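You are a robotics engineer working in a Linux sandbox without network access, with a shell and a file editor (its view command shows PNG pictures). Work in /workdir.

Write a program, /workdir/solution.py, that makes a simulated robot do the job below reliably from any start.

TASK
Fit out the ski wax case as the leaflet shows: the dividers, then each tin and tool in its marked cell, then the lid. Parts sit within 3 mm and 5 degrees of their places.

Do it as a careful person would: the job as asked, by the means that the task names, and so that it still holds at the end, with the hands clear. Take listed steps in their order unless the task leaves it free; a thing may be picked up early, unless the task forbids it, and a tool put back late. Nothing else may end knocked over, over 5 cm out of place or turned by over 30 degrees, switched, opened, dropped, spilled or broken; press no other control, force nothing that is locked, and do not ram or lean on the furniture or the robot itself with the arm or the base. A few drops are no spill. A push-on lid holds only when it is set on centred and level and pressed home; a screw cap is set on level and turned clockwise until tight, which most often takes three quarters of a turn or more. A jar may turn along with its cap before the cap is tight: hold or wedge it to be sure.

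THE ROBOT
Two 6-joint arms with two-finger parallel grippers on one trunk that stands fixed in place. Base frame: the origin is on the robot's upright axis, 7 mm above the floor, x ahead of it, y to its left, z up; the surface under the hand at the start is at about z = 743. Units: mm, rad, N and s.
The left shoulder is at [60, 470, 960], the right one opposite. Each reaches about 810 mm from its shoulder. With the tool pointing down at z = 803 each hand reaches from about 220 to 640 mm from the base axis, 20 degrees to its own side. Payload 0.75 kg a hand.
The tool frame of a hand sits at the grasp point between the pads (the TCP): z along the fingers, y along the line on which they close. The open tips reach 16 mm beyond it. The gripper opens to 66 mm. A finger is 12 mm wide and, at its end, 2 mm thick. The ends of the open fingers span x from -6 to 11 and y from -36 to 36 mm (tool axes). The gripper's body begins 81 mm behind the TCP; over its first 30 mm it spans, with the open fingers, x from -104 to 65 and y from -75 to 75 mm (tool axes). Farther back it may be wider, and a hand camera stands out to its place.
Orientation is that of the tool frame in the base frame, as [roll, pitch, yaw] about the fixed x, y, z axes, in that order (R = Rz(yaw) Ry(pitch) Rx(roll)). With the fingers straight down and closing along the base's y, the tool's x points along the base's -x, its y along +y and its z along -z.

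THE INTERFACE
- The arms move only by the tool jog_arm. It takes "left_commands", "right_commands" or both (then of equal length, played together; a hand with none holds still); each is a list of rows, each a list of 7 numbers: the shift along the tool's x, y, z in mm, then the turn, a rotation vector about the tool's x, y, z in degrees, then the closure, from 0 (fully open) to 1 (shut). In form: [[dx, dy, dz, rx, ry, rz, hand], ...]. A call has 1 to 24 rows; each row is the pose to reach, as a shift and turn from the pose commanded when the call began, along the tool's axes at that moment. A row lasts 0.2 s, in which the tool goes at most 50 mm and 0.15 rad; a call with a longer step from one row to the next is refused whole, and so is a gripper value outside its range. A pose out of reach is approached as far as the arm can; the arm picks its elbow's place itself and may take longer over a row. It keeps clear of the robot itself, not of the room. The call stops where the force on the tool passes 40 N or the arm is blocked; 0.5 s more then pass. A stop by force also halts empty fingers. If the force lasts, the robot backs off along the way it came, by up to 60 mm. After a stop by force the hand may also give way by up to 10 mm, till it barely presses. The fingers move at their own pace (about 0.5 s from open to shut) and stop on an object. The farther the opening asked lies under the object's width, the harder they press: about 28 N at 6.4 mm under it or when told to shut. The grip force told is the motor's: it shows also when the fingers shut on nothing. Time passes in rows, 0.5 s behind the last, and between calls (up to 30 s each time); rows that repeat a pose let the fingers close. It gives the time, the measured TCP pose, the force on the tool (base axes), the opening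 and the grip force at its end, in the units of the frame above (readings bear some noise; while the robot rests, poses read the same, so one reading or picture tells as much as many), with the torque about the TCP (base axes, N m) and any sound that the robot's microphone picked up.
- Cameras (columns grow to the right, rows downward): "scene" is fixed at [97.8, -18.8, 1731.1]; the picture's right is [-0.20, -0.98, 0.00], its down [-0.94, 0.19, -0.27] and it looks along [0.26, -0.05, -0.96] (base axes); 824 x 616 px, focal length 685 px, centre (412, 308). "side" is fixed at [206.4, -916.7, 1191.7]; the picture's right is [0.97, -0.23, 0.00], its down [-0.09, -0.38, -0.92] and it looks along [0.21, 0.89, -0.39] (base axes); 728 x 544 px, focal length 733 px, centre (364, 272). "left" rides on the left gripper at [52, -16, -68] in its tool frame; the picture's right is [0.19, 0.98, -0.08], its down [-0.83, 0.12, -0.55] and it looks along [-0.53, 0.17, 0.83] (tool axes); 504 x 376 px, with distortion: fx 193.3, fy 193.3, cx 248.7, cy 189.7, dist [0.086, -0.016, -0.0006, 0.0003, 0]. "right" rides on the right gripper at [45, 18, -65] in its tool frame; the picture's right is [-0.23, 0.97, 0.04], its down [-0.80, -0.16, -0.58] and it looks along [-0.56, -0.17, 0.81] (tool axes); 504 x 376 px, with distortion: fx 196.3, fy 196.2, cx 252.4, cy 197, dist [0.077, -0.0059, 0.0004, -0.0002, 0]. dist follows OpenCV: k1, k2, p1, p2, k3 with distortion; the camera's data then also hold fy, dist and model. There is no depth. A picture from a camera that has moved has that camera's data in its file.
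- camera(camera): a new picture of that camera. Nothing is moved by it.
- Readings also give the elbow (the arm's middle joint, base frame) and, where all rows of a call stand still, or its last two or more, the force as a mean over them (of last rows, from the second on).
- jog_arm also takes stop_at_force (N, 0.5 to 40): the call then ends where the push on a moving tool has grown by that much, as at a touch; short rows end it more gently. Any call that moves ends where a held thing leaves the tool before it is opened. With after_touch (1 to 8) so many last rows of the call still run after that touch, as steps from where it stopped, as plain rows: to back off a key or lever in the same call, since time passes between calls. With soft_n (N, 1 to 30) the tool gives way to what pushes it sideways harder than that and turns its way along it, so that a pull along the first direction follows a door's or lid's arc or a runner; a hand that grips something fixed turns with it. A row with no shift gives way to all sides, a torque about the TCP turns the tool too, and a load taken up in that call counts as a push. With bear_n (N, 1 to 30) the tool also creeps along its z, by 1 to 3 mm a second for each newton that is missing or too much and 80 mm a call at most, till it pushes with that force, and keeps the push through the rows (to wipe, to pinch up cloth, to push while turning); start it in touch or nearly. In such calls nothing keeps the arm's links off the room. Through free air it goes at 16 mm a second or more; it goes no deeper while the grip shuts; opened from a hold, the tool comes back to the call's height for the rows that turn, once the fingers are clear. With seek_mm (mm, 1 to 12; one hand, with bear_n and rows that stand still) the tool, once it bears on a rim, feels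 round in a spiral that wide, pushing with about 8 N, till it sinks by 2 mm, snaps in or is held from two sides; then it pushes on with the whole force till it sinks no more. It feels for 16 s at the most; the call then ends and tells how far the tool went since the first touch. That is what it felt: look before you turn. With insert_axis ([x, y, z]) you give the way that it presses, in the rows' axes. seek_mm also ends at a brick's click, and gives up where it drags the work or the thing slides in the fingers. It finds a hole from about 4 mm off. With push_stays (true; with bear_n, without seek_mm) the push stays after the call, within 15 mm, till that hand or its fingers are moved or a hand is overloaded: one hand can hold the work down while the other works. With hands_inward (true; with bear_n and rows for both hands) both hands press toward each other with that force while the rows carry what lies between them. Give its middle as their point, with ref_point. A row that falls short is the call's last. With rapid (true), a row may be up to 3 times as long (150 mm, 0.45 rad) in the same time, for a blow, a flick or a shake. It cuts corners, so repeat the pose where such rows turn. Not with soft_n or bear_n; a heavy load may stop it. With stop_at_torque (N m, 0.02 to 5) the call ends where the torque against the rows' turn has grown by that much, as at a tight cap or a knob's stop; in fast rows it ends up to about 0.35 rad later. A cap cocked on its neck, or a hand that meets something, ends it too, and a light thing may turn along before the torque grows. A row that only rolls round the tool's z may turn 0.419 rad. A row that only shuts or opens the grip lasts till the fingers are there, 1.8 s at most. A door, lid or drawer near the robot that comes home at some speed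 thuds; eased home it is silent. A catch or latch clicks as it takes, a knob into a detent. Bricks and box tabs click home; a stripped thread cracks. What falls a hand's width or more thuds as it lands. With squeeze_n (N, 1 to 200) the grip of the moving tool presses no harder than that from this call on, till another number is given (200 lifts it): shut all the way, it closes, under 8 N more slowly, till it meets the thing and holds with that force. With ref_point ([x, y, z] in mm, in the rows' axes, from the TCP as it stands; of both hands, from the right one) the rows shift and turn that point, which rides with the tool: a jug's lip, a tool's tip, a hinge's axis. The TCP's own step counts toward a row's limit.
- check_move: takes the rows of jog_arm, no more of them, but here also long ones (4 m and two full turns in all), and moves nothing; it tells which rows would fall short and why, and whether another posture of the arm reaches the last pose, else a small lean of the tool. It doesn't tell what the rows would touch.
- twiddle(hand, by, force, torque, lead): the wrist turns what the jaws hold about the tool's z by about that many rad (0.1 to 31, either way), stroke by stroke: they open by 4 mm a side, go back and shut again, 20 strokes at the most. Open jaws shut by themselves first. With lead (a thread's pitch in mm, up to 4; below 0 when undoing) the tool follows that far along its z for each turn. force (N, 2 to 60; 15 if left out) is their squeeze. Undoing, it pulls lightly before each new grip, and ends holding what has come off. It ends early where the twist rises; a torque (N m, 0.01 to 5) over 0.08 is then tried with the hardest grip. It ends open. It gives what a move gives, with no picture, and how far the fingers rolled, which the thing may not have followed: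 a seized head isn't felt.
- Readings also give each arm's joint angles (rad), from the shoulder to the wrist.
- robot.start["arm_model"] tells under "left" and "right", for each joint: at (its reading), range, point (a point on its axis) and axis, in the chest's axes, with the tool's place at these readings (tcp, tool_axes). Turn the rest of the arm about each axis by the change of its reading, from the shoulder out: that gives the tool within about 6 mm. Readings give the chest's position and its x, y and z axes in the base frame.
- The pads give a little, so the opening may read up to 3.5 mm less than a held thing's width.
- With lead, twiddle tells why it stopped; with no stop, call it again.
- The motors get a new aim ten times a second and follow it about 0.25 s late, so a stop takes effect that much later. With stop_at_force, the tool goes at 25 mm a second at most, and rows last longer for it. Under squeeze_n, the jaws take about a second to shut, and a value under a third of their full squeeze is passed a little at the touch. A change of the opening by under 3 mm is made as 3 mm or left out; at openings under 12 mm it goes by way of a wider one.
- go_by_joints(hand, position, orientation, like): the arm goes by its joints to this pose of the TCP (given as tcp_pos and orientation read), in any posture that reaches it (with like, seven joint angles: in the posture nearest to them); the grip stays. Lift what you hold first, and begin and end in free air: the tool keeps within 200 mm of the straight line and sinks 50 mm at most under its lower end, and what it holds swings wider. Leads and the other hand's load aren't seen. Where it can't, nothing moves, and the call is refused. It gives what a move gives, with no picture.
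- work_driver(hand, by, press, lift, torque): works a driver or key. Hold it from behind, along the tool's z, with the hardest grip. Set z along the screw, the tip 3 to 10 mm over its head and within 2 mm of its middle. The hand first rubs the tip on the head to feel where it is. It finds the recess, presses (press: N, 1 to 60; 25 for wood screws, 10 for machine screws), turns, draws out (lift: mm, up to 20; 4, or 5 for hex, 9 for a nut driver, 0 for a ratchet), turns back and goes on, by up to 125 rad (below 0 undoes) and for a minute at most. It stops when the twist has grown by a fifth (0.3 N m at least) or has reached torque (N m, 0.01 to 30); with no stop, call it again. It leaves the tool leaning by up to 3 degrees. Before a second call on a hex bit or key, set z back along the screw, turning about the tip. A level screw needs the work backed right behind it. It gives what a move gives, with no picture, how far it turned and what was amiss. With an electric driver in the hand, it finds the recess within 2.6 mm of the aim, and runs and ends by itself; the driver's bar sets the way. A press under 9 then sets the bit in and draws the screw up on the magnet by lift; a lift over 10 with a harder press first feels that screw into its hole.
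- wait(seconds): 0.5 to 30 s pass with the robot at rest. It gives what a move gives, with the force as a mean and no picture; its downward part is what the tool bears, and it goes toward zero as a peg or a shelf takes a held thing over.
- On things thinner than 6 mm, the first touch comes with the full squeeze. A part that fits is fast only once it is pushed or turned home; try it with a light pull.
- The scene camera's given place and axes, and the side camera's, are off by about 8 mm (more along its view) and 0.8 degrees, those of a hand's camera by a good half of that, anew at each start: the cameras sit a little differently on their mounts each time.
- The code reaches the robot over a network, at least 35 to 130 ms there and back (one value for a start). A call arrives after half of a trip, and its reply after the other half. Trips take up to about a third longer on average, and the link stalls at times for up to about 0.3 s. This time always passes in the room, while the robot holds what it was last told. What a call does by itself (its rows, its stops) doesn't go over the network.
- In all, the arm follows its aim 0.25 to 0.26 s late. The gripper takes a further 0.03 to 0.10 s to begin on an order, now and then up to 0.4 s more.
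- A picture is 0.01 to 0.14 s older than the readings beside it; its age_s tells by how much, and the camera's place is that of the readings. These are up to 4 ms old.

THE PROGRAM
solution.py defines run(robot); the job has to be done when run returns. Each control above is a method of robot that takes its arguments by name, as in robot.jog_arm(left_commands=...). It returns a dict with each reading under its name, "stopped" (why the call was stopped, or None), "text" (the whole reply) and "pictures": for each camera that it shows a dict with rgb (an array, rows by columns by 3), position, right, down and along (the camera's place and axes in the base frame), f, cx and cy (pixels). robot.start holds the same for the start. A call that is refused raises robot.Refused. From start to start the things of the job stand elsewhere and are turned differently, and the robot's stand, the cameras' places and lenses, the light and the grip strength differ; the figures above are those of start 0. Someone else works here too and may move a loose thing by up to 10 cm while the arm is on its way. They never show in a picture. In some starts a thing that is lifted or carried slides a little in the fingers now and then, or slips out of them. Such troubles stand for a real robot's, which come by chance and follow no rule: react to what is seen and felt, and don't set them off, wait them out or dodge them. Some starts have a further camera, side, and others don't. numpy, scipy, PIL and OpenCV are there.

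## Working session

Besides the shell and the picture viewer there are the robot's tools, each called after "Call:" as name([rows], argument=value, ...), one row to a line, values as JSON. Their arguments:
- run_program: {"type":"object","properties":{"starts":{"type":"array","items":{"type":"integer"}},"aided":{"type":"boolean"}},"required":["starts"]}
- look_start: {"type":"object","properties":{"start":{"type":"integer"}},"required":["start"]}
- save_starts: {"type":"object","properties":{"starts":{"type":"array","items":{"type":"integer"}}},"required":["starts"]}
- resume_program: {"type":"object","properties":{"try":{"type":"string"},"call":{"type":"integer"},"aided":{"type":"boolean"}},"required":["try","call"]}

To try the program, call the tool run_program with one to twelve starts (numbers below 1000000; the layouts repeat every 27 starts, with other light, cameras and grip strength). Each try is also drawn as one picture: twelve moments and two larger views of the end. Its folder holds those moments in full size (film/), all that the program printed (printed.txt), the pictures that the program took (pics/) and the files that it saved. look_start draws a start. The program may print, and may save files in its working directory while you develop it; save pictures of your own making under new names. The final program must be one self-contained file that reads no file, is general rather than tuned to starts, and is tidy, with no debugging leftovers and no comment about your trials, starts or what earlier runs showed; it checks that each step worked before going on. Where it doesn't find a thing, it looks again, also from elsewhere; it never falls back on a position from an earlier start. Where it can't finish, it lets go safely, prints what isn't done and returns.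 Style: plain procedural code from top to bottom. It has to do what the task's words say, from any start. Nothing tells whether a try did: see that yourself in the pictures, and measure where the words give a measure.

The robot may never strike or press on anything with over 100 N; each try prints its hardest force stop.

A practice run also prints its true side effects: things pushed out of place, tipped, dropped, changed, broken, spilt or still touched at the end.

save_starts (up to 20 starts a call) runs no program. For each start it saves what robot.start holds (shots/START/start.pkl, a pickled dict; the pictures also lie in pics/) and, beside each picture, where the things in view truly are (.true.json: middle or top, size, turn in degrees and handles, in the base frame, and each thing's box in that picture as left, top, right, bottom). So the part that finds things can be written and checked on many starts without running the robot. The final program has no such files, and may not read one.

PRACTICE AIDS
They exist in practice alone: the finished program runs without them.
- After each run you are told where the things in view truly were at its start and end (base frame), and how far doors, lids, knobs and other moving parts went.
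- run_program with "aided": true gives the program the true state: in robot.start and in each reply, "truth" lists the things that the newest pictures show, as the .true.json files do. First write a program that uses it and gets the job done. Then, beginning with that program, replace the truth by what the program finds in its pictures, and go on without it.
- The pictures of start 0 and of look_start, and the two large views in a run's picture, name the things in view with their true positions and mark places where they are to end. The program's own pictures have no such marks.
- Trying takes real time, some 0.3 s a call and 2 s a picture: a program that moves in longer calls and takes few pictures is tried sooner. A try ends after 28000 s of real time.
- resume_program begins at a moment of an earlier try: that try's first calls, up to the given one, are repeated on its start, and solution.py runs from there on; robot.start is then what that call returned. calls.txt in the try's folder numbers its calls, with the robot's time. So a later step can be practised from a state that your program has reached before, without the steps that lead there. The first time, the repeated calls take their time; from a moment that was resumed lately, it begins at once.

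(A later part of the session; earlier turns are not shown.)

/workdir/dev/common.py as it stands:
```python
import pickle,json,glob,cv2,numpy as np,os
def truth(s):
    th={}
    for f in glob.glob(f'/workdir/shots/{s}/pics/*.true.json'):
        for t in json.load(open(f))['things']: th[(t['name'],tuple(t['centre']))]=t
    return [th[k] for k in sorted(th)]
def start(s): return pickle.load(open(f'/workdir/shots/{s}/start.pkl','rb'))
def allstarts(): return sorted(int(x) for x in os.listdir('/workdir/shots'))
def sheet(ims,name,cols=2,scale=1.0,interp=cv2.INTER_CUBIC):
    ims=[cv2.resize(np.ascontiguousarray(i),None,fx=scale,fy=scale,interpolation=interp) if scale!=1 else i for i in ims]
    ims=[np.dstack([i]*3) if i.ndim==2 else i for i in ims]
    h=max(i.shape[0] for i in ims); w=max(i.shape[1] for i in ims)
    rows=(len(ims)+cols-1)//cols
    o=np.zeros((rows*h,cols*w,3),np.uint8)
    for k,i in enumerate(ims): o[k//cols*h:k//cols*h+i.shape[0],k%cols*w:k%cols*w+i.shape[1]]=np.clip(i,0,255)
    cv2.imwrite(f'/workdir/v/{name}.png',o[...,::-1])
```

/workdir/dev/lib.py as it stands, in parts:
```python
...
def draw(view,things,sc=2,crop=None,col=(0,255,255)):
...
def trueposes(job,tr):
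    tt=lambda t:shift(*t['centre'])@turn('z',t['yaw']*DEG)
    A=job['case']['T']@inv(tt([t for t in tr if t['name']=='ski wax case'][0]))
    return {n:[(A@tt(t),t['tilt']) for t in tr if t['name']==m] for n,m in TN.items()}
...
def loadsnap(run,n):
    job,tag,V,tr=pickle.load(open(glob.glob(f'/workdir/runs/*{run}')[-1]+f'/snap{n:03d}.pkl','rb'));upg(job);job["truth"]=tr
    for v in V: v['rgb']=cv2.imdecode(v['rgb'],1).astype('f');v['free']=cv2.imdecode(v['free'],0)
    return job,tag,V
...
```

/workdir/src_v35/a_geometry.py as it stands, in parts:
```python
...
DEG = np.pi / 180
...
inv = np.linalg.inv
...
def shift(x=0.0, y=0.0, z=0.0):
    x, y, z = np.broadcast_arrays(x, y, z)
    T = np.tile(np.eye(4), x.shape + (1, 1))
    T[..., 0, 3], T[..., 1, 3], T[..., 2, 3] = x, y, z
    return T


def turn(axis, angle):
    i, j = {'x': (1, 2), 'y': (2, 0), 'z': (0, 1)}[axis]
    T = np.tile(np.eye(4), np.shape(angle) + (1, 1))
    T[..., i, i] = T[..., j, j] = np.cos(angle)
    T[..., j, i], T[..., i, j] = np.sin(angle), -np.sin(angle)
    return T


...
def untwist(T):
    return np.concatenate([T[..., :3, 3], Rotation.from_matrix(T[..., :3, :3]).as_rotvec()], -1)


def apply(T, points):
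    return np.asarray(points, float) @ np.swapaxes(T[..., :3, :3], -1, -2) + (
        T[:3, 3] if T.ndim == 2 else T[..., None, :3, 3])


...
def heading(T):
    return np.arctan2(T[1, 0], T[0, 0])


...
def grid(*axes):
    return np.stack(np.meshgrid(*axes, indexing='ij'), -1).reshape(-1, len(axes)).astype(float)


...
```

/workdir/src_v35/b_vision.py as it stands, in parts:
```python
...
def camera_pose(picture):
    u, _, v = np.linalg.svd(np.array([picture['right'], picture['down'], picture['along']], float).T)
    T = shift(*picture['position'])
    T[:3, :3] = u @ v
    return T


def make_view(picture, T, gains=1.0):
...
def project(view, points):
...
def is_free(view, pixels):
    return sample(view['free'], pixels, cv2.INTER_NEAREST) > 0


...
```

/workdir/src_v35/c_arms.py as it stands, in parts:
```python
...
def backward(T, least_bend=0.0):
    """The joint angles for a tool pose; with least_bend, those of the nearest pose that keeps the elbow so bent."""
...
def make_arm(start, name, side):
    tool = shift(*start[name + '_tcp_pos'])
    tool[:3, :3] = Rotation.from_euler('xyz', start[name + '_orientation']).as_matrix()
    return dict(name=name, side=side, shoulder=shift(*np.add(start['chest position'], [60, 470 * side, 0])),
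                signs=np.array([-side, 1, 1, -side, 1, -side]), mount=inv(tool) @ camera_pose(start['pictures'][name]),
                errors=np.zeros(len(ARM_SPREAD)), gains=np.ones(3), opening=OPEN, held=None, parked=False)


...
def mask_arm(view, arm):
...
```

```bash
cd /workdir && cat src/g_work.py
```

```text
# ---------------------------------------------------------------- picking and placing

def notch_evidence(job, views, thing):
    """Above 0 if a long divider's off-centre notch shows dark where its pose has it, below 0 if at the other end."""
    evidence, steps = 0, np.arange(-11, 11.1, .5)
    others = [other for other in others_than(job, thing) if other['kind'] != 'long']
    for view, end in itertools.product(views, (1, -1) if thing['kind'] == 'long' else ()):
        points = apply(thing['T'], grid(end * SHORT_GROOVES[0] + steps, [0], [13.3]) * job['scale'])
        if in_sight(view, points, others).all():
            light = sample(view['rgb'], project(view, points)).sum(1) + 1
            evidence += end * (min(1 - light[abs(steps) <= 5].min() / np.median(light), .4) - .15)
    return evidence


def resting_poses(job, thing):
    """All poses in which a block may lie flat on the ground where it is, with its edges running as they do now."""
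    edge, poses = thing['T'][:2, abs(thing['T'][2, :3]).argmin()], []
    for turning in Rotation.create_group('O').as_rotvec():
        T = turn('z', np.arctan2(edge[1], edge[0])) @ twist([0, 0, 0, *turning])
        height = ground_under(job, thing['T']) + abs(T[2, :3]) @ thing['shape']['half']
        poses.append(shift(*thing['T'][:2, 3], height) @ T)
    return [T for T in poses if T[2, 2] > -.5 or thing['kind'] == 'brush']


def refine(job, views, thing):
    """Refines a loose part's pose, and which way round it is, from close views. False if the last doesn't show it."""
    others, kind, upright = others_than(job, thing), thing['kind'], abs(thing['T'][2, 2]) > .7
    lean = .12 if kind == 'flask' or thing['lifted'] or not upright else .006
    spin = 0 if kind == 'tin' and upright else .6 / thing['shape']['half'].max()

    def trial(T, spreads, lean, bonus):
        guess = dict(thing, T=T)
        for spread in spreads:
            guess['T'] = fit(views, guess, others, [spread, spread, 1.5 + 15 * lean, lean, lean, spin * spread])
        value = edge_match(views, guess, others) + .3 * colour_match(views, guess, others)[0]
        buried = np.interp(ground_under(job, guess['T']) - lowest(guess), (9, 15), (0, .4))
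        return value + notch_evidence(job, views, guess) - buried + bonus, guess

    angles = (0, np.pi) if kind == 'long' or not upright and kind not in ('tin', 'cork') else (0,)
    up = 'xyz'[abs(thing['T'][2, :3]).argmax()]
    trials = [trial(thing['T'] @ turn(up, angle), (4, 1.5), lean, 0) for angle in angles]
    unclear = thing['lifted'] and kind not in CLOSE_FITS and max(value for value, _ in trials) < .75
    if kind in BLOCKS and (unclear or thing['slipped']) and not over_case(job, thing['T']):
        trials += [trial(T, (8, 4, 1.5), .01, .08) for T in resting_poses(job, thing)]
    if unclear:
        trials += [trial(nudged(thing['T'], [0, 0, 0, x, y, 0]), (8, 4, 1.5), lean, -.15)
                   for x, y in grid(*[np.linspace(-1, 1, 5)] * 2)]
    best = max(trials, key=lambda entry: entry[0])[1]
    best['T'] = fit(views[-1:], best, others, [1.2, 1.2, .8, .003, .003, spin])
    edges, (colour, share) = edge_match(views[-1:], best, others), colour_match(views[-1:], best, others)
    note('  refine', thing['name'], len(trials), edges, colour, share, best['T'][:3, 3] - thing['T'][:3, 3], lowest(best))  #DBG
    found = edges > (.3 if kind in DIVIDERS else .42 if upright else .36) and colour > .5 and share > .1
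    if found:
        thing.update(T=nearest_twin(thing, best['T'], thing['T']), slipped=False)
    return found


def tell_ends(job, thing):
    """Looks at both ends of a tin that has tumbled, and takes the one with the stronger print for its top."""
    views = [view for end in (1, -1) for view in glance(job, thing['T'][:3, 3], (45, 58), end * thing['T'][:3, 2])]
    if views:
        refine(job, views, thing)
    contrasts = {1: [], -1: []}
    for end, view in itertools.product(contrasts, views):
        spots = grid(*[np.linspace(-8, 8, 13)] * 2, [end * (thing['shape']['half'][2] + .3)])
        points = apply(thing['T'], spots)
        seen = in_sight(view, points, others_than(job, thing))
        if seen.mean() > .8 and end * thing['T'][:3, 2] @ unit(view['T'][:3, 3] - points[0]) > .25:
            rgb = sample(cv2.GaussianBlur(view['rgb'], (0, 0), .6), project(view, points[seen]))
            shading = spots[seen] @ np.linalg.lstsq(spots[seen], rgb, rcond=None)[0]
            contrasts[end].append((rgb - shading).std(0).max())
    if max(contrasts[-1], default=5) > max(contrasts[1], default=5):
        thing['T'] = thing['T'] @ turn('x', np.pi)
    snap(job, 'ends ' + thing['name'], views, contrasts[1], contrasts[-1])  #DBG


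def approach(job, plan):
    """Brings the open fingers round the thing, looking at it on the way. False if it isn't there or can't be reached."""
    arm, thing, views = plan['arm'], plan['thing'], []
    park(job, other_arm(job, arm))
    job['worker'], thing['T'], arm['opening'] = arm, plan['start'], OPEN
    T = thing['T'] @ plan['grasp']
    for height, back in ((HOVER + 15, 35), (HOVER - 20, 0)):
        travel(job, arm, shift(*back * unit(T[:2, 0]), height) @ T)
        views.append(hand_view(job, arm))
    found = refine(job, views, thing)
    for other in others_than(job, thing)[:-1]:
        if not other['seated'] and depth_outside(other['shape'], apply(inv(other['T']), T[:3, 3])) < 50:
            refine(job, views, other)
    snap(job, 'pick ' + thing['name'], views, found)  #DBG
    if not found:
        job['close look'] = views[-1:]
    elif norm((thing['T'] - seat(job, thing))[:3, 3]) < 4:
        check_seat(job, [tied_to_case(job, view, 2) for view in views], thing)
    T = thing['T'] @ plan['grasp']
    too_low = np.clip(ground_under(job, thing['T']) - lowest(thing), 0, 5)
    tightness, opening = finger_room(job, thing, shift(z=too_low) @ T, plan['width'])
    in_reach = tightness < np.inf and joint_room(joints_for(arm, T)) > -.05 and angle_between(T, tool_pose(arm)) < .6
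    if not found or not in_reach or thing['seated']:
        return False
    over = apply(thing['T'], thing['shape']['corners'])[:, 2].max() - apply(T, FINGER)[:, 2].min()
    arm['opening'] = opening
    move(job, arm, shift(z=over + 10 + abs(T[2, 1]) * opening / 2) @ T, 6, within=2)
    views.append(hand_view(job, arm))
    found = refine(job, views, thing)
    snap(job, 'last look', views[-1:], found)  #DBG
    T = thing['T'] @ plan['grasp']
    if not found or angle_between(T, tool_pose(arm)) > .6:
        return False
    return move(job, arm, T, 4, within=1.5) and norm(tool_pose(arm)[:3, 3] - T[:3, 3]) < 4


def pick(job, plan):
    """Grips the thing and lifts it. False if the hand comes up empty."""
    arm, thing = plan['arm'], plan['thing']
    if approach(job, plan):
        opening = arm['opening']
        set_fingers(job, arm, 0)
        slid = untwist(inv(tool_pose(arm)) @ thing['T'] @ plan['grasp'])
        note('  gripped', arm['width'], plan['width'], slid)  #DBG
        if min(plan['width'], 33) - 4 < arm['width'] < plan['width'] + 3:
            arm.update(held=thing, hold=twist(slid * [1, 0, 1, 0, 1, 0]) @ inv(plan['grasp']), misses=0)
            arm['origin'], thing['lifted'] = tool_pose(arm), True
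            work_loose(job, arm)
        else:
            set_fingers(job, arm, opening)
    rise(job, arm, HOVER + (plan['start'] @ plan['grasp'])[2, 3])
    return still_held(arm)


def rise(job, arm, z):
    T = tool_pose(arm)
    move(job, arm, shift(z=max(z - T[2, 3], 0)) @ T, 15)


def work_loose(job, arm):
    """Lifts the held thing a little; a divider that sticks in its stands is twisted to and fro."""
    T = tool_pose(arm)
    move(job, arm, shift(z=14) @ T, 5)
    for angle in (.04, .07, .1):
        if tool_pose(arm)[2, 3] < T[2, 3] + 10 and still_held(arm) and arm['held']['kind'] in DIVIDERS:
            note('  stuck', tool_pose(arm)[2, 3] - T[2, 3], arm['force'])  #DBG
            poses = [nudged(T, [0, 0, 16, 0, 0, angle * np.sin(k * np.pi / 3)]) for k in range(1, 13)]
            follow(job, arm, joints_for(arm, np.array(poses)))


def still_held(arm):
    if arm['held'] and arm['width'] < (2.5 if arm['held']['kind'] in DIVIDERS else 8):
        note('LOST', arm['held']['name'], arm['held']['T'][:3, 3])  #DBG
        arm['held']['slipped'], arm['held'] = True, None
    return arm['held'] is not None


def track_held(job, arm, views):
    """Measures how the thing lies between the pads, where it may have slid, swung, or been squeezed square."""
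    thing, pad = arm['held'], tool_pose(arm) @ PAD
    others, spin = others_than(job, thing), .02 if thing['kind'] in ('flask', 'lid') else .004
    across = arm['hold'][:3, abs(arm['hold'][1, :3]).argmax()]
    skew = np.cross(across, Y) * np.sign(across[1]) * (thing['kind'] in ('cork', 'brush'))
    slack = norm(skew) / 2 * (norm(skew) > .05) + .06 * (thing['kind'] == 'lid')
    sunk = over_case(job, thing['T']) and lowest(thing) < RIM * job['scale'] - 4
    caution = .007 if sunk and thing['kind'] not in DIVIDERS else .0035

    def trial(turning, slide, swing, drop=0):
        guess = dict(thing, T=shift(z=-drop) @ pad @ twist([0, 0, 0, *turning]) @ inv(pad) @ thing['T'])
        spreads = [slide, .35 + 8 * slack, slide, .003 + slack / 3, swing, spin + slack / 3]
        guess['T'] = fit(views, guess, others, spreads, pad[:3, :3])
        return edge_match(views, guess, others) - caution * (slide ** 2 + (30 * swing) ** 2), guess['T']

    shares = (0, .5, 1) if norm(skew) > .05 else (0,)
    trials = [trial(share * skew, *spreads) for share in shares for spreads in ((.5, .01), (.4, .07), (3.5, .08))]
    if max(value for value, _ in trials) < .6 and not sunk:
        trials += [trial(swing * Y + skew, 4.5, .12, drop) for swing, drop in grid(np.linspace(-.6, .6, 5), [0, 8, 16])]
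    value, T = max(trials, key=lambda entry: entry[0])
    note('  held', [t[0] for t in trials], untwist(inv(pad) @ T @ inv(thing['T']) @ pad) * [1, 1, 1, 57, 57, 57], arm['width'])  #DBG
    thing['T'], arm['hold'] = T, inv(tool_pose(arm)) @ T


def watch(job, arm, thing):
    """Views from both hands, by which the case's pose is brought up to date. None if they don't show it near there."""
    (case, others), is_lid = filled_case(job), thing['kind'] == 'lid'
    views = [hand_view(job, one) for one in (arm, other_arm(job, arm)) if not one['parked']]
    if is_lid and (lowest(thing) < RIM * job['scale'] - 4 or len(views) < 2):
        return views
    for spread, view in itertools.product((2, 9), views[is_lid:]):
        T = fit([view], case, others, [spread, spread, view is views[0], 0, 0, spread / 160])
        value, moved = edge_match([view], dict(case, T=T), others), norm((T - case['T'])[:2, 3]) > 2.5
        note('  track_case', view is views[0], value, untwist(inv(case['T']) @ T) * [1, 1, 1, 57, 57, 57])  #DBG
        if value > .4 + .1 * moved + .1 * (view is views[0]):
            if view is views[is_lid] or moved:
                move_case(job, T)
                case['T'] = T
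            break
    else:
        snap(job, 'no case', views)  #DBG
        return None
    return views[:1] + [tied_to_case(job, view, 1) for view in views[1:]]


def height_over(thing, goal):
    """How far the thing's highest-standing corner is above its place."""
    return apply(thing['T'] - goal, thing['shape']['corners'])[:, 2].max()


def sink(job, arm, goal, height, sway=0.0, step=2.5):
    """Takes the held thing steadily to a height over the goal, swaying it so that it finds its way."""
    if still_held(arm):
        start = arm['held']['T'][2, 3] - goal[2, 3]
        k = np.arange(24 if sway else min(int(abs(start - height) / step) + 2, 24))
        path = shift(sway * np.sin(.82 * k), sway * np.sin(.55 * k), np.linspace(start, height, len(k) + 1)[1:]) @ goal
        follow(job, arm, joints_for(arm, path @ inv(arm['hold'])))
    return still_held(arm)


def line_up(job, arm, goal, height, within):
    """Comes down to a height over the goal, by the joints and each time the same way, until the held thing arrives true."""
    thing = arm['held']
    aim, above = joints_for(arm, shift(z=np.array([height, height + 10])) @ goal @ inv(arm['hold']))
    above += RUN_UP * (height > 10)
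    sag, play = friction(aim)
    drag = play * np.sign(aim - above)
    commands = np.array([above + sag - drag, aim + sag + drag])
    for _ in range(6):
        if joint_room(commands).min() < -.02 or not all(go_by_joints(job, arm, command) for command in commands):
            note('NOJOINTS', commands[0], commands[1])  #DBG
            sink(job, arm, goal, height + 10)
            sink(job, arm, goal, height, step=1)
        miss = untwist(inv(goal) @ thing['T'])
        note('   line_up', miss * [1, 1, 1, 57, 57, 57], (aim - arm['q']) * 1000)  #DBG
        worst = max(abs(miss[0]), abs(miss[1]) + abs(miss[5]) * thing['shape']['half'][0], abs(miss[2] - height) / 4)
        if worst < within or not still_held(arm):
            break
        commands[1] += np.clip(.4 * (aim - arm['q']), -.003, .003)


def measure(job, arm):
    """Looks how the case stands and how the held thing lies in the hand. False if either is lost."""
    thing = arm['held']
    views = still_held(arm) and watch(job, arm, thing)
    if views and (thing['kind'] in CLOSE_FITS or lowest(thing) > 2 * FLOOR):
        track_held(job, arm, views)
    if views: snap(job, 'insert ' + arm['held']['name'], views)  #DBG
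    return bool(views)


def insert(job, arm, cell):
    """Lowers the held thing into its place stage by stage, backing up and swaying it where it catches.

    A lid that has caught is aimed a little toward the side on which it hung."""
    thing, depth = arm['held'], (RIM - FLOOR) * job['scale']
    close_fit, aim, catches, hold = thing['kind'] in CLOSE_FITS, HOVER, 0, arm['hold']
    down, aside = 1.5 if close_fit else 4, np.zeros(2)
    for _ in range(22):
        if not measure(job, arm):
            break
        goal = job['case']['T'] @ cell
        height = height_over(thing, goal)
        note('  stage', aim, catches, height, untwist(inv(goal) @ thing['T']) * [1, 1, 1, 57, 57, 57], arm['force'])  #DBG
        if aim < 0 and height < (7 if aim < -14 else down):
            return True
        if aim > depth:
            hold = arm['hold']
        elif height > max(aim + 4, down):
            catches, lean = catches + 1, thing['T'][:2, 2] * (thing['kind'] == 'lid')
            aside = aside / 2 - .8 * lean / max(norm(lean), .02)
            sink(job, arm, goal, height + 5)
        elif aim > 0 and height < depth - 5:
            catches = 0
        swung = angle_between(hold, arm['hold']) > .4
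        if catches > 5 or swung or not still_held(arm) or joint_room(joints_for(arm, goal @ inv(arm['hold']))) < -.05:
            note('GIVEUP', catches, swung, joints_for(arm, goal @ inv(arm['hold'])))  #DBG
            break
        if aim == HOVER:
            aim = depth + 11
        elif height > depth - 5:
            aim, goal = min(height, depth) - 7, shift(*aside) @ goal
            if height_over(thing, goal) > depth and (close_fit or catches):
                line_up(job, arm, goal, depth + 2, .45)
                dip(job, arm, 4)
        elif close_fit and height > 11:
            aim = height - 9
        else:
            aim = (-3 if close_fit else -.5) - min(7 * catches, 14) * (aim < 0)
        sink(job, arm, goal, aim, catches / 2.5, .6 if close_fit else 1.5)
    return False


def centre_in_cell(job, arm, cell):
    """Unless the held thing stands in the middle of its cell, lifts it a little and brings it there."""
    goal = job['case']['T'] @ cell
    off = (arm['held']['T'] - goal)[:3, 3]
    note('  centre', off)  #DBG
    if arm['held']['kind'] not in CLOSE_FITS and norm(off[:2]) > .8:
        line_up(job, arm, goal, max(off[2], 0) + .7, .5)


def let_go(job, arm, opening):
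    """Takes the push off the arm, opens the fingers and lifts them clear."""
    arm['held'], (sag, play) = None, friction(arm['q'])
    if (abs(arm['command'] - arm['q'] - sag) > play + .004).any():
        send(job, arm, [arm['q'] + sag])
    set_fingers(job, arm, max(opening, arm['width'] + 5))
    T = tool_pose(arm)
    move(job, arm, shift(z=25) @ T, 5)
    move(job, arm, shift(z=HOVER) @ T, 20)
    set_fingers(job, arm, OPEN)


def check_seat(job, views, thing):
    """Marks the thing as seated if the views show it down in its place, and near enough to the middle of it."""
    others, place = others_than(job, thing), nearest_twin(thing, seat(job, thing), thing['T'])
    play = dict(long=.5, short=.5, lid=3).get(thing['kind'], 1.2)
    home = dict(thing, T=fit(views, dict(thing, T=place), others, [play, play, .4, .004, .004, play / 80]))
    loose = dict(thing, T=fit(views, thing, others, [3, 3, 4, .06, .06, .03]))
    values = [edge_match(views, guess, others) for guess in (home, loose)]
    off = untwist(inv(place) @ loose['T']) * [1, 1, 1, .3 if thing['kind'] in DIVIDERS else 1, 1, 1]
    down = values[0] > values[1] - .1 or norm(off[:3]) < 2.8 and norm(off[3:5]) < 4 * DEG
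    centred = norm((home['T'] - place)[:2, 3]) < 2.4 + .15 * thing['setbacks'] or thing['kind'] in CLOSE_FITS
    shows = colour_match(views, home, others)[0] > .6 and values[0] > .4 and notch_evidence(job, views, home) >= 0
    thing['seated'] = shows and down and centred
    thing['T'] = (home if thing['seated'] else loose)['T']
    snap(job, 'placed ' + thing['name'], views, thing['seated'], values, off * [1, 1, 1, 57, 57, 57], norm((home['T'] - place)[:2, 3]), colour_match(views, home, others)[0])  #DBG


def put_in(job, plan):
    """Takes the held thing to its seat and lets it go there; if it won't go in, lifts it clear again."""
    arm, thing, cell = plan['arm'], plan['thing'], inv(job['case']['T']) @ plan['goal']
    over = shift(z=HOVER - 20 * (thing['kind'] in DIVIDERS)) @ plan['goal'] @ inv(arm['hold'])
    travel(job, arm, over)
    if not still_held(arm):
        return
    stand_by(job, arm, plan['goal'])
    if insert(job, arm, cell):
        centre_in_cell(job, arm, cell)
        let_go(job, arm, plan['release'])
        views = watch(job, arm, thing)
        if views:
            check_seat(job, views, thing)
    elif still_held(arm):
        arm['misses'] += 1
        sink(job, arm, level(thing['T'], thing['T'][2, 3]), 25)
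        rise(job, arm, over[2, 3])


def put_down(job, plan):
    """Sets the held thing down on a free spot, unless that is out of reach as the thing now lies in the hand."""
    arm = plan['arm']
    for _ in range(2):
        travel(job, arm, shift(z=HOVER) @ plan['goal'] @ inv(arm['hold']))
        if not still_held(arm):
            return
        track_held(job, arm, [hand_view(job, arm)])
        snap(job, 'down ' + plan['thing']['name'], [hand_view(job, arm)])  #DBG
        T = plan['goal'] @ inv(arm['hold'])
        if joint_room(joints_for(arm, T)) < -.1 or finger_room(job, plan['thing'], T, arm['width'], [1])[0] == np.inf:
            return
    sink(job, arm, plan['goal'], 8, step=10)
    sink(job, arm, plan['goal'], -3)
    let_go(job, arm, plan['release'])
    job['close look'] = [hand_view(job, arm)]
    refine(job, job['close look'], plan['thing'])


def put_back(job, arm):
    """Lets the held thing go where the hand took it."""
    travel(job, arm, shift(z=HOVER) @ arm['origin'])
    move(job, arm, arm['origin'], 2)
    let_go(job, arm, 0)


# ---------------------------------------------------------------- the job

def choose_carry(job, view, things):
    """The next carry: straight to a seat if that is easy, else by way of a free spot, else of what is in the way."""
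    plans, arm = [], job['worker']
    if arm['held'] and arm['misses'] > 1:
        return plan_carry(job, arm['held'], free_stops(job, view, arm['held']))
    for thing in things:
        plans.append(plan_carry(job, thing, [seat(job, thing)]))
        if plans[-1] and plans[-1]['cost'] < 6:
            return plans[-1]
    plans += [plan_carry(job, thing, [seat(job, thing)], free_stops(job, view, thing)) for thing in things]
    if any(plans):
        return min(filter(None, plans), key=lambda plan: plan['cost'])
    if arm['held']:
        return plan_carry(job, arm['held'], free_stops(job, view, arm['held']))
    pairs = [(thing, other) for thing in things for other in others_than(job, thing)[:-1] if not other['seated']]
    for thing, other in sorted(pairs, key=lambda pair: norm((pair[0]['T'] - pair[1]['T'])[:3, 3])):
        if norm((thing['T'] - other['T'])[:3, 3]) < 170:
            stops = [T for T in free_stops(job, view, other) if norm((thing['T'] - T)[:3, 3]) > 170]
            plan = plan_carry(job, other, stops)
            if plan:
                return plan
    return None


def fit_out(job):
    """Carries one thing after another until all are seated, or the next one can't be."""
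    while not all(thing['seated'] for thing in job['parts']):
        view, held = look_over(job), job['worker']['held']
        step = min(thing['step'] for thing in job['parts'] if not thing['seated'])
        due = [held] if held else [thing for thing in job['parts'] if thing['step'] == step and not thing['seated']]
        due = sorted((thing for thing in due if thing['setbacks'] < 12), key=lambda thing: thing['setbacks'] // 3)
        if not due:
            return
        if not held:
            look_closer(job, view, max(due, key=lambda thing: thing['match']))
            for thing in due:
                if thing['kind'] == 'tin' and thing['T'] is not None:
                    if thing['T'][2, 2] < .7 or thing['lifted'] and not over_case(job, thing['T']):
                        tell_ends(job, thing)
        plan = choose_carry(job, view, [thing for thing in due if thing['T'] is not None])
        note('PLAN', plan and [plan['thing']['name'], plan['arm']['name'], plan['cost'], 2 - over_case(job, plan['goal']), plan['release'], np.arccos(-plan['grasp'][2, 2]) / DEG, np.arcsin(plan['grasp'][2, 1]) / DEG, (plan['grasp'] @ PAD)[:3, 3]])  #DBG
        if plan and (held or pick(job, plan)):
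            (put_in if over_case(job, plan['goal']) else put_down)(job, plan)
        elif held:
            put_back(job, job['worker'])
        for thing in due:
            if not plan or plan['thing'] is thing or plan['thing']['step'] != step:
                thing['setbacks'] += 1 if plan else 4


def finish(job):
    """Sets down what is still in a hand, and takes both hands clear."""
    arm = job['worker']
    plan = still_held(arm) and plan_carry(job, arm['held'], free_stops(job, scene_view(job), arm['held']))
    if plan:
        put_down(job, plan)
    if still_held(arm):
        put_back(job, arm)
    park_both(job)


def new_job(robot):
    start = robot.start
    arms = [make_arm(start, 'left', 1), make_arm(start, 'right', -1)]
    parts = [dict(zip(('step', 'name', 'kind', 'colour', 'cell'), part),
                  T=None, match=0, seated=False, lifted=False, slipped=False, setbacks=0) for part in PARTS]
    job = dict(robot=robot, arms=arms, worker=arms[0], parts=parts, **{kind: dict(kind=kind) for kind in FIXTURES},
               case=dict(name='case', kind='case', colour='walnut', seated=False))
    set_scale(job, .96)
    take_readings(job, start)
    return job


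def run(robot):
    job = new_job(robot)
    for arm in job['arms']:
        arm['command'] = arm['q']
        arm['parked'] = go_by_joints(job, arm, parked_joints(arm))
    if any(calibrate(job) for _ in range(3)):
        fit_out(job)
        finish(job)
    else:
        print('The case was not found.')
    missing = [thing['name'] for thing in job['parts'] if not thing['seated']]
    print('Not in place: ' + ', '.join(missing) + '.' if missing else 'The case is fitted out and closed.')
```

```bash
cd /workdir/dev && cat > t74.py <<'E'
import lib
from lib import *
ims=[]
for run in ('027_start74','027_start76'):
    job,tag,V=loadsnap(run,1)
    v=V[0]
    P=trueposes(job,job['truth'])
    th=[dict(job['board'],col=(255,0,0)),dict(job['leaflet'],col=(255,0,0))]
    if P['board']: th.append(dict(job['board'],T=P['board'][0][0],col=(0,255,0))); print(untwist(inv(P['board'][0][0])@job['board']['T'])*[1,1,1,57,57,57], untwist(inv(job['case']['T'])@P['board'][0][0])*[1,1,1,57,57,57])
    v['rgb'][v['free']==0]*=.6
    ims.append(draw(v,th,1))
sheet(ims,'a',2)
E
python t74.py; grep -h calibrated ../runs/02[1237]_*/log.txt | awk '{print $NF}' | sort -n | tr '\n' ' '
```

```text
0.26 0.46 0.54 0.56 0.56 0.57 0.57 0.59 0.60 0.60 0.61 0.64 0.64 0.66 0.67 0.67 0.68 0.69 0.70 0.70 0.70 0.71 0.71 0.71 0.71 0.72 0.72 0.73 0.73 0.73 0.74 0.74 0.75 0.76 0.77 0.77 0.78 0.78 0.78 0.78 0.79 0.82 0.83 0.83 0.88 0.92 0.92 0.95 Traceback (most recent call last):
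  File "/workdir/dev/t74.py", line 7, in <module>
    P=trueposes(job,job['truth'])
  File "/workdir/dev/lib.py", line 25, in trueposes
    A=job['case']['T']@inv(tt([t for t in tr if t['name']=='ski wax case'][0]))
                              ~~~~~~~~~~~~~~~~~~~~~~~~~~~~~~~~~~~~~~~~~~~~^^^
IndexError: list index out of range
```

View /workdir/v/a.png

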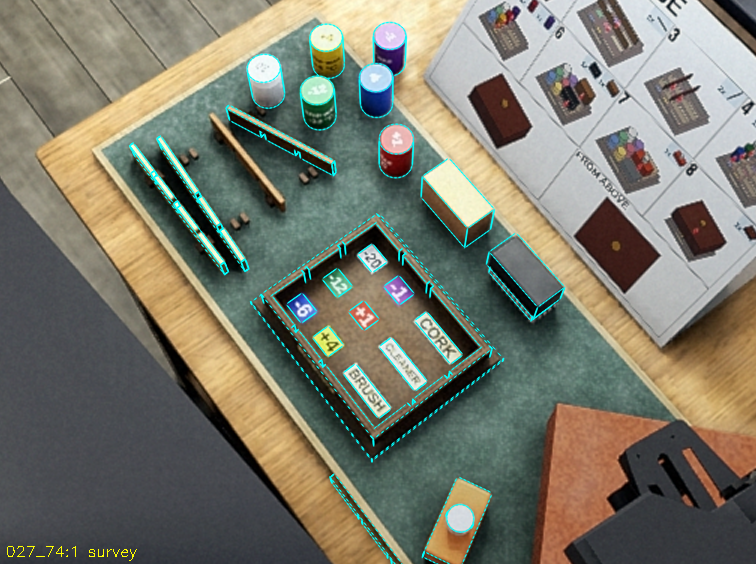

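```bash
cd /workdir/dev && cat common.py; cat > t74.py <<'E'
import lib
from lib import *
ims=[]
for run in ('027_start74','027_start76'):
    job,tag,V=loadsnap(run,1)
    v=V[0]
    print([t['name'] for t in job['truth']])
    th=[dict(job['board'],col=(255,0,0)),dict(job['leaflet'],col=(255,0,0))]
    print(untwist(inv(job['case']['T'])@job['board']['T'])*[1,1,1,57,57,57])
    v['rgb'][v['free']==0]*=.6
    ims.append(draw(v,th,1))
sheet(ims,'a',2)
E
python t74.py; ls; ls ../shots | tr '\n' ' '
```

```text
import pickle,json,glob,cv2,numpy as np,os
def truth(s):
    th={}
    for f in glob.glob(f'/workdir/shots/{s}/pics/*.true.json'):
        for t in json.load(open(f))['things']: th[(t['name'],tuple(t['centre']))]=t
    return [th[k] for k in sorted(th)]
def start(s): return pickle.load(open(f'/workdir/shots/{s}/start.pkl','rb'))
def allstarts(): return sorted(int(x) for x in os.listdir('/workdir/shots'))
def sheet(ims,name,cols=2,scale=1.0,interp=cv2.INTER_CUBIC):
    ims=[cv2.resize(np.ascontiguousarray(i),None,fx=scale,fy=scale,interpolation=interp) if scale!=1 else i for i in ims]
    ims=[np.dstack([i]*3) if i.ndim==2 else i for i in ims]
    h=max(i.shape[0] for i in ims); w=max(i.shape[1] for i in ims)
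    rows=(len(ims)+cols-1)//cols
    o=np.zeros((rows*h,cols*w,3),np.uint8)
    for k,i in enumerate(ims): o[k//cols*h:k//cols*h+i.shape[0],k%cols*w:k%cols*w+i.shape[1]]=np.clip(i,0,255)
    cv2.imwrite(f'/workdir/v/{name}.png',o[...,::-1])
['long divider', 'short divider', 'long divider', 'short divider', 'white wax tin', 'green wax tin', 'blue wax tin', 'purple wax tin', 'red wax tin', 'yellow wax tin', 'waxing cork', 'black ski brush', 'orange cleaner flask', 'wax case lid']
[-41.137  35.887 -19.695   0.      0.     -0.029]
['long divider', 'short divider', 'long divider', 'short divider', 'white wax tin', 'green wax tin', 'blue wax tin', 'purple wax tin', 'red wax tin', 'yellow wax tin', 'waxing cork', 'black ski brush', 'orange cleaner flask', 'wax case lid']
[ -0.458  32.803 -18.751   0.      0.     -0.037]
Ts.pkl
Ts2.pkl
__pycache__
ba1.py
ba2.py
base0.py
bias.py
cal1.pkl
cal1.py
cal2.py
cal3.pkl
cal3.py
cams.pkl
catch.py
col1.py
common.py
e.py
e1.py
ed.py
ev1.py
ev1.txt
ev2.py
ev3.py
exp1.py
fin.pkl
fin1.py
fin2.py
hooks.py
job0.pkl
job10.pkl
job14.pkl
job17.pkl
job21.pkl
job25.pkl
job4.pkl
job8.pkl
kin0.py
leaf2.py
lg.py
lib.py
lost1.py
mock.py
moved.py
notch1.pkl
notch1.py
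notch2.py
notch3.py
off1.py
ov.py
ov2.py
ov3.py
prep.py
reach1.py
rel.py
rel2.py
resume.py
scan.py
score.py
show.py
slip1.pkl
slip1.py
slip2.py
sm.py
stalls.py
t.py
t1.py
t2.py
t59.py
t60.py
t61.py
t74.py
trace.py
vis0.py
0 1 10 11 12 13 14 15 16 17 18 19 2 20 21 22 23 24 25 26 27 28 29 3 30 31 32 33 34 35 36 37 38 39 4 40 41 42 43 44 45 46 47 48 49 5 50 51 52 53 54 55 56 57 58 59 6 60 61 62 63 64 65 7 75 8 9 
```

View /workdir/v/a.png

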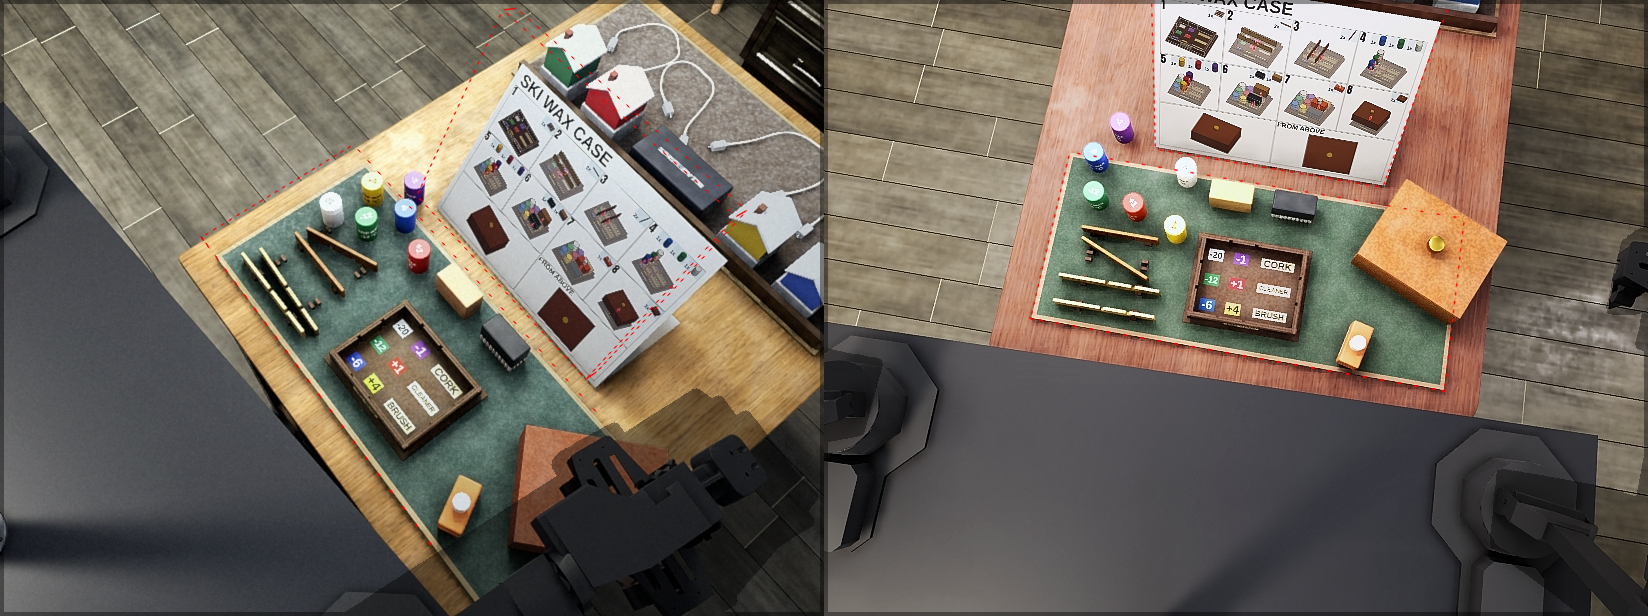

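```bash
cd /workdir/dev && cat ev1.py; cat > t75.py <<'E'
import lib
from lib import *
tt=lambda t:shift(*t['centre'])@turn('z',t['yaw']*DEG)
for s in allstarts():
    st=start(s);tr=truth(s)
    C=tt([t for t in tr if t['name']=='ski wax case'][0]);B=[t for t in tr if t['name']=='green project board'][0]
    L=tt([t for t in tr if t['name']=='wax case lid'][0])
    pic=st['pictures']['scene']
    out=[]
    pts=apply(C,grid(np.linspace(-370,400,30),np.linspace(-130,260,16),[0,60]))
    for name,side in (('left',1),('right',-1)):
        arm=make_arm(st,name,side);arm['base']=arm['shoulder'];arm['width']=66
        r=[]
        for sw in (.2,.4,.6,.8,1.0):
            arm['q']=backward(turn('z', sw * side) @ shift(260, 0, 120) @ turn('y', np.pi))
            v=make_view(pic,camera_pose(pic));a=is_free(v,project(v,pts));mask_arm(v,arm)
            r.append(int((a&~is_free(v,project(v,pts))).sum()))
        out.append(r)
    print(s,s%27,(untwist(inv(C)@tt(B))*[1,1,1,57,57,57]).round(1)[[0,1,5]],round(heading(C)/DEG),np.round(pic['position']),(inv(C)@L)[:2,3].round(),out,(~a).sum())
E
python t75.py
```

```text
import os;os.environ['OMP_NUM_THREADS']=os.environ['OPENBLAS_NUM_THREADS']='1'
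from scan import *
cv2.setNumThreads(1)
def check(job,tr,v):
    P=trueposes(job,tr);bad=[]
    for n in P:
      for T,_ in P[n]:
        L=[p for p in job['parts'] if p['name']==n]
        if not L: continue
        e=min(999 if p['T'] is None else norm(T[:2,3]-p['T'][:2,3]) for p in L);t=dict(L[0],T=T);c,sh=colour_match([v],t,[])
        if e>8 and sh>.9: t['T']=fit([v],t,[],[3,3,0,0,0,.01]);bad.append('%s e%d m%d true e%d c%d o%d'%(n,e,100*L[0]['match'],100*edge_match([v],t,[]),100*colour_match([v],t,[])[0],100*overflow(v,t,[])))
    return bad
def one(s):
    job,d,z0=truejob(s);take_readings(job,d)
    for p in job['parts']: p['T']=None
    v=make_view(d['pictures']['scene'],shift(z=-z0)@pickle.load(open('cams.pkl','rb'))[s])
    for a in job['arms']: mask_arm(v,a)
    if colour_match([v],job['case'],[])[1]<.3: return
    register_scene(job,v)
    v['rgb']=np.minimum(v['rgb']*white_balance(job,[v]),255).astype('f');survey(job,[v]);b=check(job,truth(s),v)
    if b: print(s,'%.2f'%edge_match([v],job['board'],[]),b,flush=True)
    if b:
        w=dict(v,rgb=draw(v,others_than(job,None),2,None,(255,0,255)).astype('f'),focal=v['focal']*2,centre=v['centre']*2+.5)
        return cv2.putText(rectify(w,job['board']['T']@shift(0,20)@turn('z',-np.pi/2),(220,420),1.1)[0].astype('u1'),str(s),(5,20),0,.7,(0,255,255),2)
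if __name__=='__main__':
    from multiprocessing import Pool
    ims=[i for i in Pool(2).map(one,[int(a) for a in sys.argv[1:]] or [s for s in allstarts() if s in pickle.load(open('cams.pkl','rb'))],1) if i is not None];print(len(ims));sheet(ims[:6],'a',2)
0 0 [ 0. 35.  0.] -90 [  98.  -19. 1731.] [270.  55.] [[0, 0, 0, 0, 0], [0, 0, 0, 0, 0]] 0
1 1 [ 0.3 33.1  0. ] -86 [  15.   26. 2089.] [213.  77.] [[0, 0, 0, 0, 0], [0, 0, 0, 0, 0]] 0
2 2 [-0.8 34.  -0. ] -88 [ 163.  -11. 1784.] [226.  60.] [[0, 0, 0, 0, 0], [0, 0, 0, 0, 0]] 0
3 3 [ 0.1 32.  -0. ] -88 [ 207. -335. 1738.] [223.  65.] [[0, 0, 0, 0, 0], [0, 0, 0, 0, 0]] 40
4 4 [ 0.  34.5 -0. ] -100 [ 519. -272. 1733.] [229.  64.] [[0, 0, 0, 0, 0], [4, 0, 0, 0, 0]] 8
5 5 [ 0.2 33.5 -0. ] -100 [ 188.  -16. 1774.] [225.  53.] [[0, 0, 0, 0, 0], [0, 0, 0, 0, 0]] 0
6 6 [-0.1 33.2  0. ] -97 [  52. -176. 1760.] [266.  80.] [[0, 0, 0, 0, 0], [0, 0, 0, 0, 0]] 0
7 7 [ 0.1 35.1  0. ] -85 [  68. -398. 2096.] [270.  73.] [[0, 0, 0, 0, 0], [16, 0, 0, 0, 0]] 2
8 8 [-0.4 34.1 -0. ] -94 [ 176. -162. 1802.] [226.  68.] [[0, 0, 0, 0, 0], [10, 0, 0, 0, 0]] 0
9 9 [ 0.4 34.   0. ] -91 [  80.  244. 1734.] [293.  59.] [[0, 0, 0, 0, 0], [0, 0, 0, 0, 0]] 0
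10 10 [ 0.1 32.2  0. ] -97 [ 395. -317. 1798.] [227.  76.] [[0, 0, 0, 0, 0], [13, 0, 0, 0, 0]] 11
11 11 [-0.6 33.   0. ] -91 [  42.   52. 1764.] [255.  63.] [[0, 0, 0, 0, 0], [0, 0, 0, 0, 0]] 0
12 12 [ 0.2 35.  -0. ] -88 [ -67.  139. 2056.] [228.  86.] [[0, 0, 0, 0, 0], [0, 0, 0, 0, 0]] 0
13 13 [ 0.4 34.4  0. ] -81 [ 158. -344. 2079.] [270.  70.] [[0, 0, 0, 0, 0], [0, 0, 0, 0, 0]] 0
14 14 [-0.5 35.5  0. ] -81 [  85. -136. 1794.] [293.  74.] [[0, 0, 0, 0, 0], [0, 0, 0, 0, 0]] 0
15 15 [ 0.8 34.4  0. ] -97 [ 182.  -35. 1821.] [287.  68.] [[0, 0, 0, 0, 0], [0, 0, 0, 0, 0]] 0
16 16 [-0.6 33.   0. ] -77 [ 132.   23. 1751.] [221.  74.] [[0, 0, 0, 0, 0], [0, 0, 0, 0, 0]] 0
17 17 [-0.6 33.   0. ] -77 [ 366. -284. 1745.] [270.  73.] [[0, 0, 0, 0, 0], [0, 0, 0, 0, 0]] 32
18 18 [-0.  34.1  0. ] -85 [  64. -154. 1729.] [232.  66.] [[0, 0, 0, 0, 0], [0, 0, 0, 0, 0]] 0
19 19 [-0.2 34.1  0. ] -87 [ 176.   54. 1791.] [269.  45.] [[0, 0, 0, 0, 0], [0, 0, 0, 0, 0]] 0
20 20 [ 0.  34.1  0. ] -95 [ 305.  -84. 1832.] [303.  87.] [[0, 0, 0, 0, 0], [0, 0, 0, 0, 0]] 0
21 21 [-0.7 32.7 -0. ] -60 [ 251. -431. 2081.] [303.  48.] [[0, 0, 0, 0, 0], [0, 0, 0, 0, 0]] 0
22 22 [-0.2 33.   0. ] -92 [ 153. -139. 1809.] [277. 102.] [[0, 0, 0, 0, 0], [0, 0, 0, 0, 0]] 0
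23 23 [ 0.4 32.8  0. ] -77 [  66.  219. 1733.] [244.  77.] [[0, 0, 0, 0, 0], [0, 0, 0, 0, 0]] 0
24 24 [ 0.  34.5 -0. ] -100 [ 629. -121. 1778.] [229.  65.] [[0, 0, 0, 0, 0], [0, 0, 0, 0, 0]] 0
25 25 [-0.6 32.2  0. ] -84 [ 298. -140. 1788.] [227.  49.] [[0, 0, 0, 0, 0], [0, 0, 0, 0, 0]] 1
26 26 [ 1. 33.  0.] -90 [ 205.  -76. 1789.] [247. 106.] [[0, 0, 0, 0, 0], [0, 0, 0, 0, 0]] 0
27 0 [ 0. 35.  0.] -90 [  56.  209. 1948.] [270.  55.] [[0, 0, 0, 0, 0], [0, 0, 0, 0, 0]] 0
28 1 [ 0.3 33.1  0. ] -86 [ 683. -148. 1734.] [213.  77.] [[0, 0, 0, 0, 0], [0, 0, 0, 0, 0]] 33
29 2 [-0.8 34.  -0. ] -88 [ 182.   88. 1790.] [226.  60.] [[0, 0, 0, 0, 0], [0, 0, 0, 0, 0]] 0
30 3 [ 0.1 32.  -0. ] -88 [ 470. -172. 1789.] [223.  65.] [[0, 0, 0, 0, 0], [0, 0, 0, 0, 0]] 9
31 4 [ 0.  34.5 -0. ] -100 [ -50. -185. 1710.] [229.  64.] [[0, 0, 0, 0, 0], [0, 0, 0, 0, 1]] 33
32 5 [ 0.2 33.5 -0. ] -100 [  36.  -98. 1737.] [225.  53.] [[0, 0, 0, 0, 0], [0, 0, 0, 0, 0]] 0
33 6 [-0.1 33.2  0. ] -97 [-129.  -88. 2064.] [266.  80.] [[0, 0, 0, 0, 0], [0, 0, 0, 0, 0]] 0
34 7 [ 0.1 35.1  0. ] -85 [ 167.  -81. 1793.] [270.  72.] [[0, 0, 0, 0, 0], [0, 0, 0, 0, 0]] 0
35 8 [-0.4 34.1 -0. ] -94 [ 664. -106. 2136.] [226.  68.] [[0, 0, 0, 0, 0], [4, 0, 0, 0, 0]] 0
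36 9 [ 0.4 34.   0. ] -91 [ 167.    1. 1787.] [293.  59.] [[0, 0, 0, 0, 0], [0, 0, 0, 0, 0]] 0
37 10 [ 0.1 32.2  0. ] -97 [ 307. -243. 1804.] [227.  76.] [[0, 0, 0, 0, 0], [0, 0, 0, 0, 0]] 37
38 11 [ 0.4 33.   0. ] -91 [ 412. -135. 1798.] [256.  63.] [[0, 0, 0, 0, 0], [0, 0, 0, 0, 0]] 0
39 12 [ 0.2 35.  -0. ] -88 [ 206. -141. 1753.] [228.  86.] [[0, 0, 0, 0, 0], [0, 0, 0, 0, 0]] 13
40 13 [ 0.4 34.4  0. ] -81 [ 326.   -8. 1802.] [270.  70.] [[0, 0, 0, 0, 0], [0, 0, 0, 0, 0]] 0
41 14 [-0.5 35.5  0. ] -81 [ 205. -294. 1813.] [293.  74.] [[0, 0, 0, 0, 0], [0, 0, 0, 0, 0]] 17
42 15 [ 0.8 34.4  0. ] -97 [ -74.   -8. 2109.] [287.  68.] [[0, 0, 0, 0, 0], [0, 0, 0, 0, 0]] 0
43 16 [ 0.4 32.8  0. ] -77 [ 184.   29. 1781.] [222.  74.] [[0, 0, 0, 0, 0], [0, 0, 0, 0, 0]] 0
44 17 [ 0.9 32.7 -0. ] -76 [ 460.  -92. 1791.] [273.  68.] [[0, 0, 0, 0, 0], [0, 0, 0, 0, 0]] 0
45 18 [-0.  34.1  0. ] -85 [ 223. -169. 1776.] [232.  66.] [[0, 0, 0, 0, 0], [0, 0, 0, 0, 0]] 5
46 19 [-0.2 34.1  0. ] -87 [ 134.  219. 1743.] [269.  45.] [[0, 0, 0, 0, 0], [0, 0, 0, 0, 0]] 0
47 20 [ 0.  34.1  0. ] -95 [ 148. -154. 1826.] [303.  87.] [[0, 0, 0, 0, 0], [5, 0, 0, 0, 0]] 0
48 21 [ 0.1 32.2 -0. ] -60 [ 536.  -81. 1818.] [303.  48.] [[0, 0, 0, 0, 0], [0, 0, 0, 0, 0]] 0
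49 22 [-0.2 33.   0. ] -92 [  86. -237. 1785.] [277. 102.] [[0, 0, 0, 0, 0], [0, 0, 0, 0, 0]] 12
50 23 [ 0.4 32.8  0. ] -77 [ 440.  185. 1801.] [244.  77.] [[0, 0, 0, 0, 0], [0, 0, 0, 0, 0]] 0
51 24 [ 0.  34.5 -0. ] -100 [ 104.  -35. 1811.] [229.  65.] [[0, 0, 0, 0, 0], [0, 0, 0, 0, 0]] 0
52 25 [-0.6 32.2  0. ] -84 [ 222. -220. 1764.] [227.  49.] [[0, 0, 0, 0, 0], [0, 0, 0, 0, 0]] 5
53 26 [ 1. 33.  0.] -90 [ 179. -208. 1782.] [247. 106.] [[0, 0, 0, 0, 0], [0, 0, 0, 0, 0]] 0
54 0 [ 0. 35.  0.] -90 [  21. -304. 2069.] [270.  55.] [[0, 0, 0, 0, 0], [15, 0, 0, 0, 0]] 0
55 1 [ 0.3 33.1  0. ] -86 [ 426.  -94. 1796.] [213.  77.] [[0, 0, 0, 0, 0], [0, 0, 0, 0, 0]] 10
56 2 [-0.8 34.  -0. ] -88 [ -31.  204. 2077.] [226.  60.] [[0, 0, 0, 0, 0], [0, 0, 0, 0, 0]] 0
57 3 [ 0.1 32.  -0. ] -88 [ 195. -166. 1766.] [223.  65.] [[0, 0, 0, 0, 0], [0, 0, 0, 0, 0]] 8
58 4 [ 0.  34.5 -0. ] -100 [  45. -265. 1737.] [229.  64.] [[0, 0, 0, 0, 0], [12, 0, 0, 0, 0]] 26
59 5 [ 0.2 33.5 -0. ] -100 [  27.  345. 2270.] [225.  53.] [[0, 0, 0, 0, 0], [0, 0, 0, 0, 0]] 0
60 6 [-0.1 33.2  0. ] -97 [ -40. -126. 2095.] [266.  80.] [[0, 0, 0, 0, 0], [0, 0, 0, 0, 0]] 0
61 7 [ 0.1 35.1  0. ] -85 [  -7.  208. 2081.] [270.  72.] [[0, 0, 0, 0, 0], [0, 0, 0, 0, 0]] 0
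62 8 [-0.4 34.1 -0. ] -94 [ 357. -462. 2151.] [226.  68.] [[0, 0, 0, 0, 0], [100, 49, 14, 0, 0]] 0
63 9 [ 0.4 34.   0. ] -91 [ 201.  144. 1791.] [293.  59.] [[0, 0, 0, 0, 0], [0, 0, 0, 0, 0]] 0
64 10 [ 0.1 32.2  0. ] -97 [ 141. -387. 1756.] [227.  76.] [[0, 0, 0, 0, 0], [77, 14, 0, 0, 0]] 37
65 11 [ 0.4 33.   0. ] -91 [ 172.  -74. 1801.] [256.  63.] [[0, 0, 0, 0, 0], [0, 0, 0, 0, 0]] 0
75 21 [ 0.1 32.2 -0. ] -60 [ 386.  -65. 1817.] [303.  48.] [[0, 0, 0, 0, 0], [0, 0, 0, 0, 0]] 0
```

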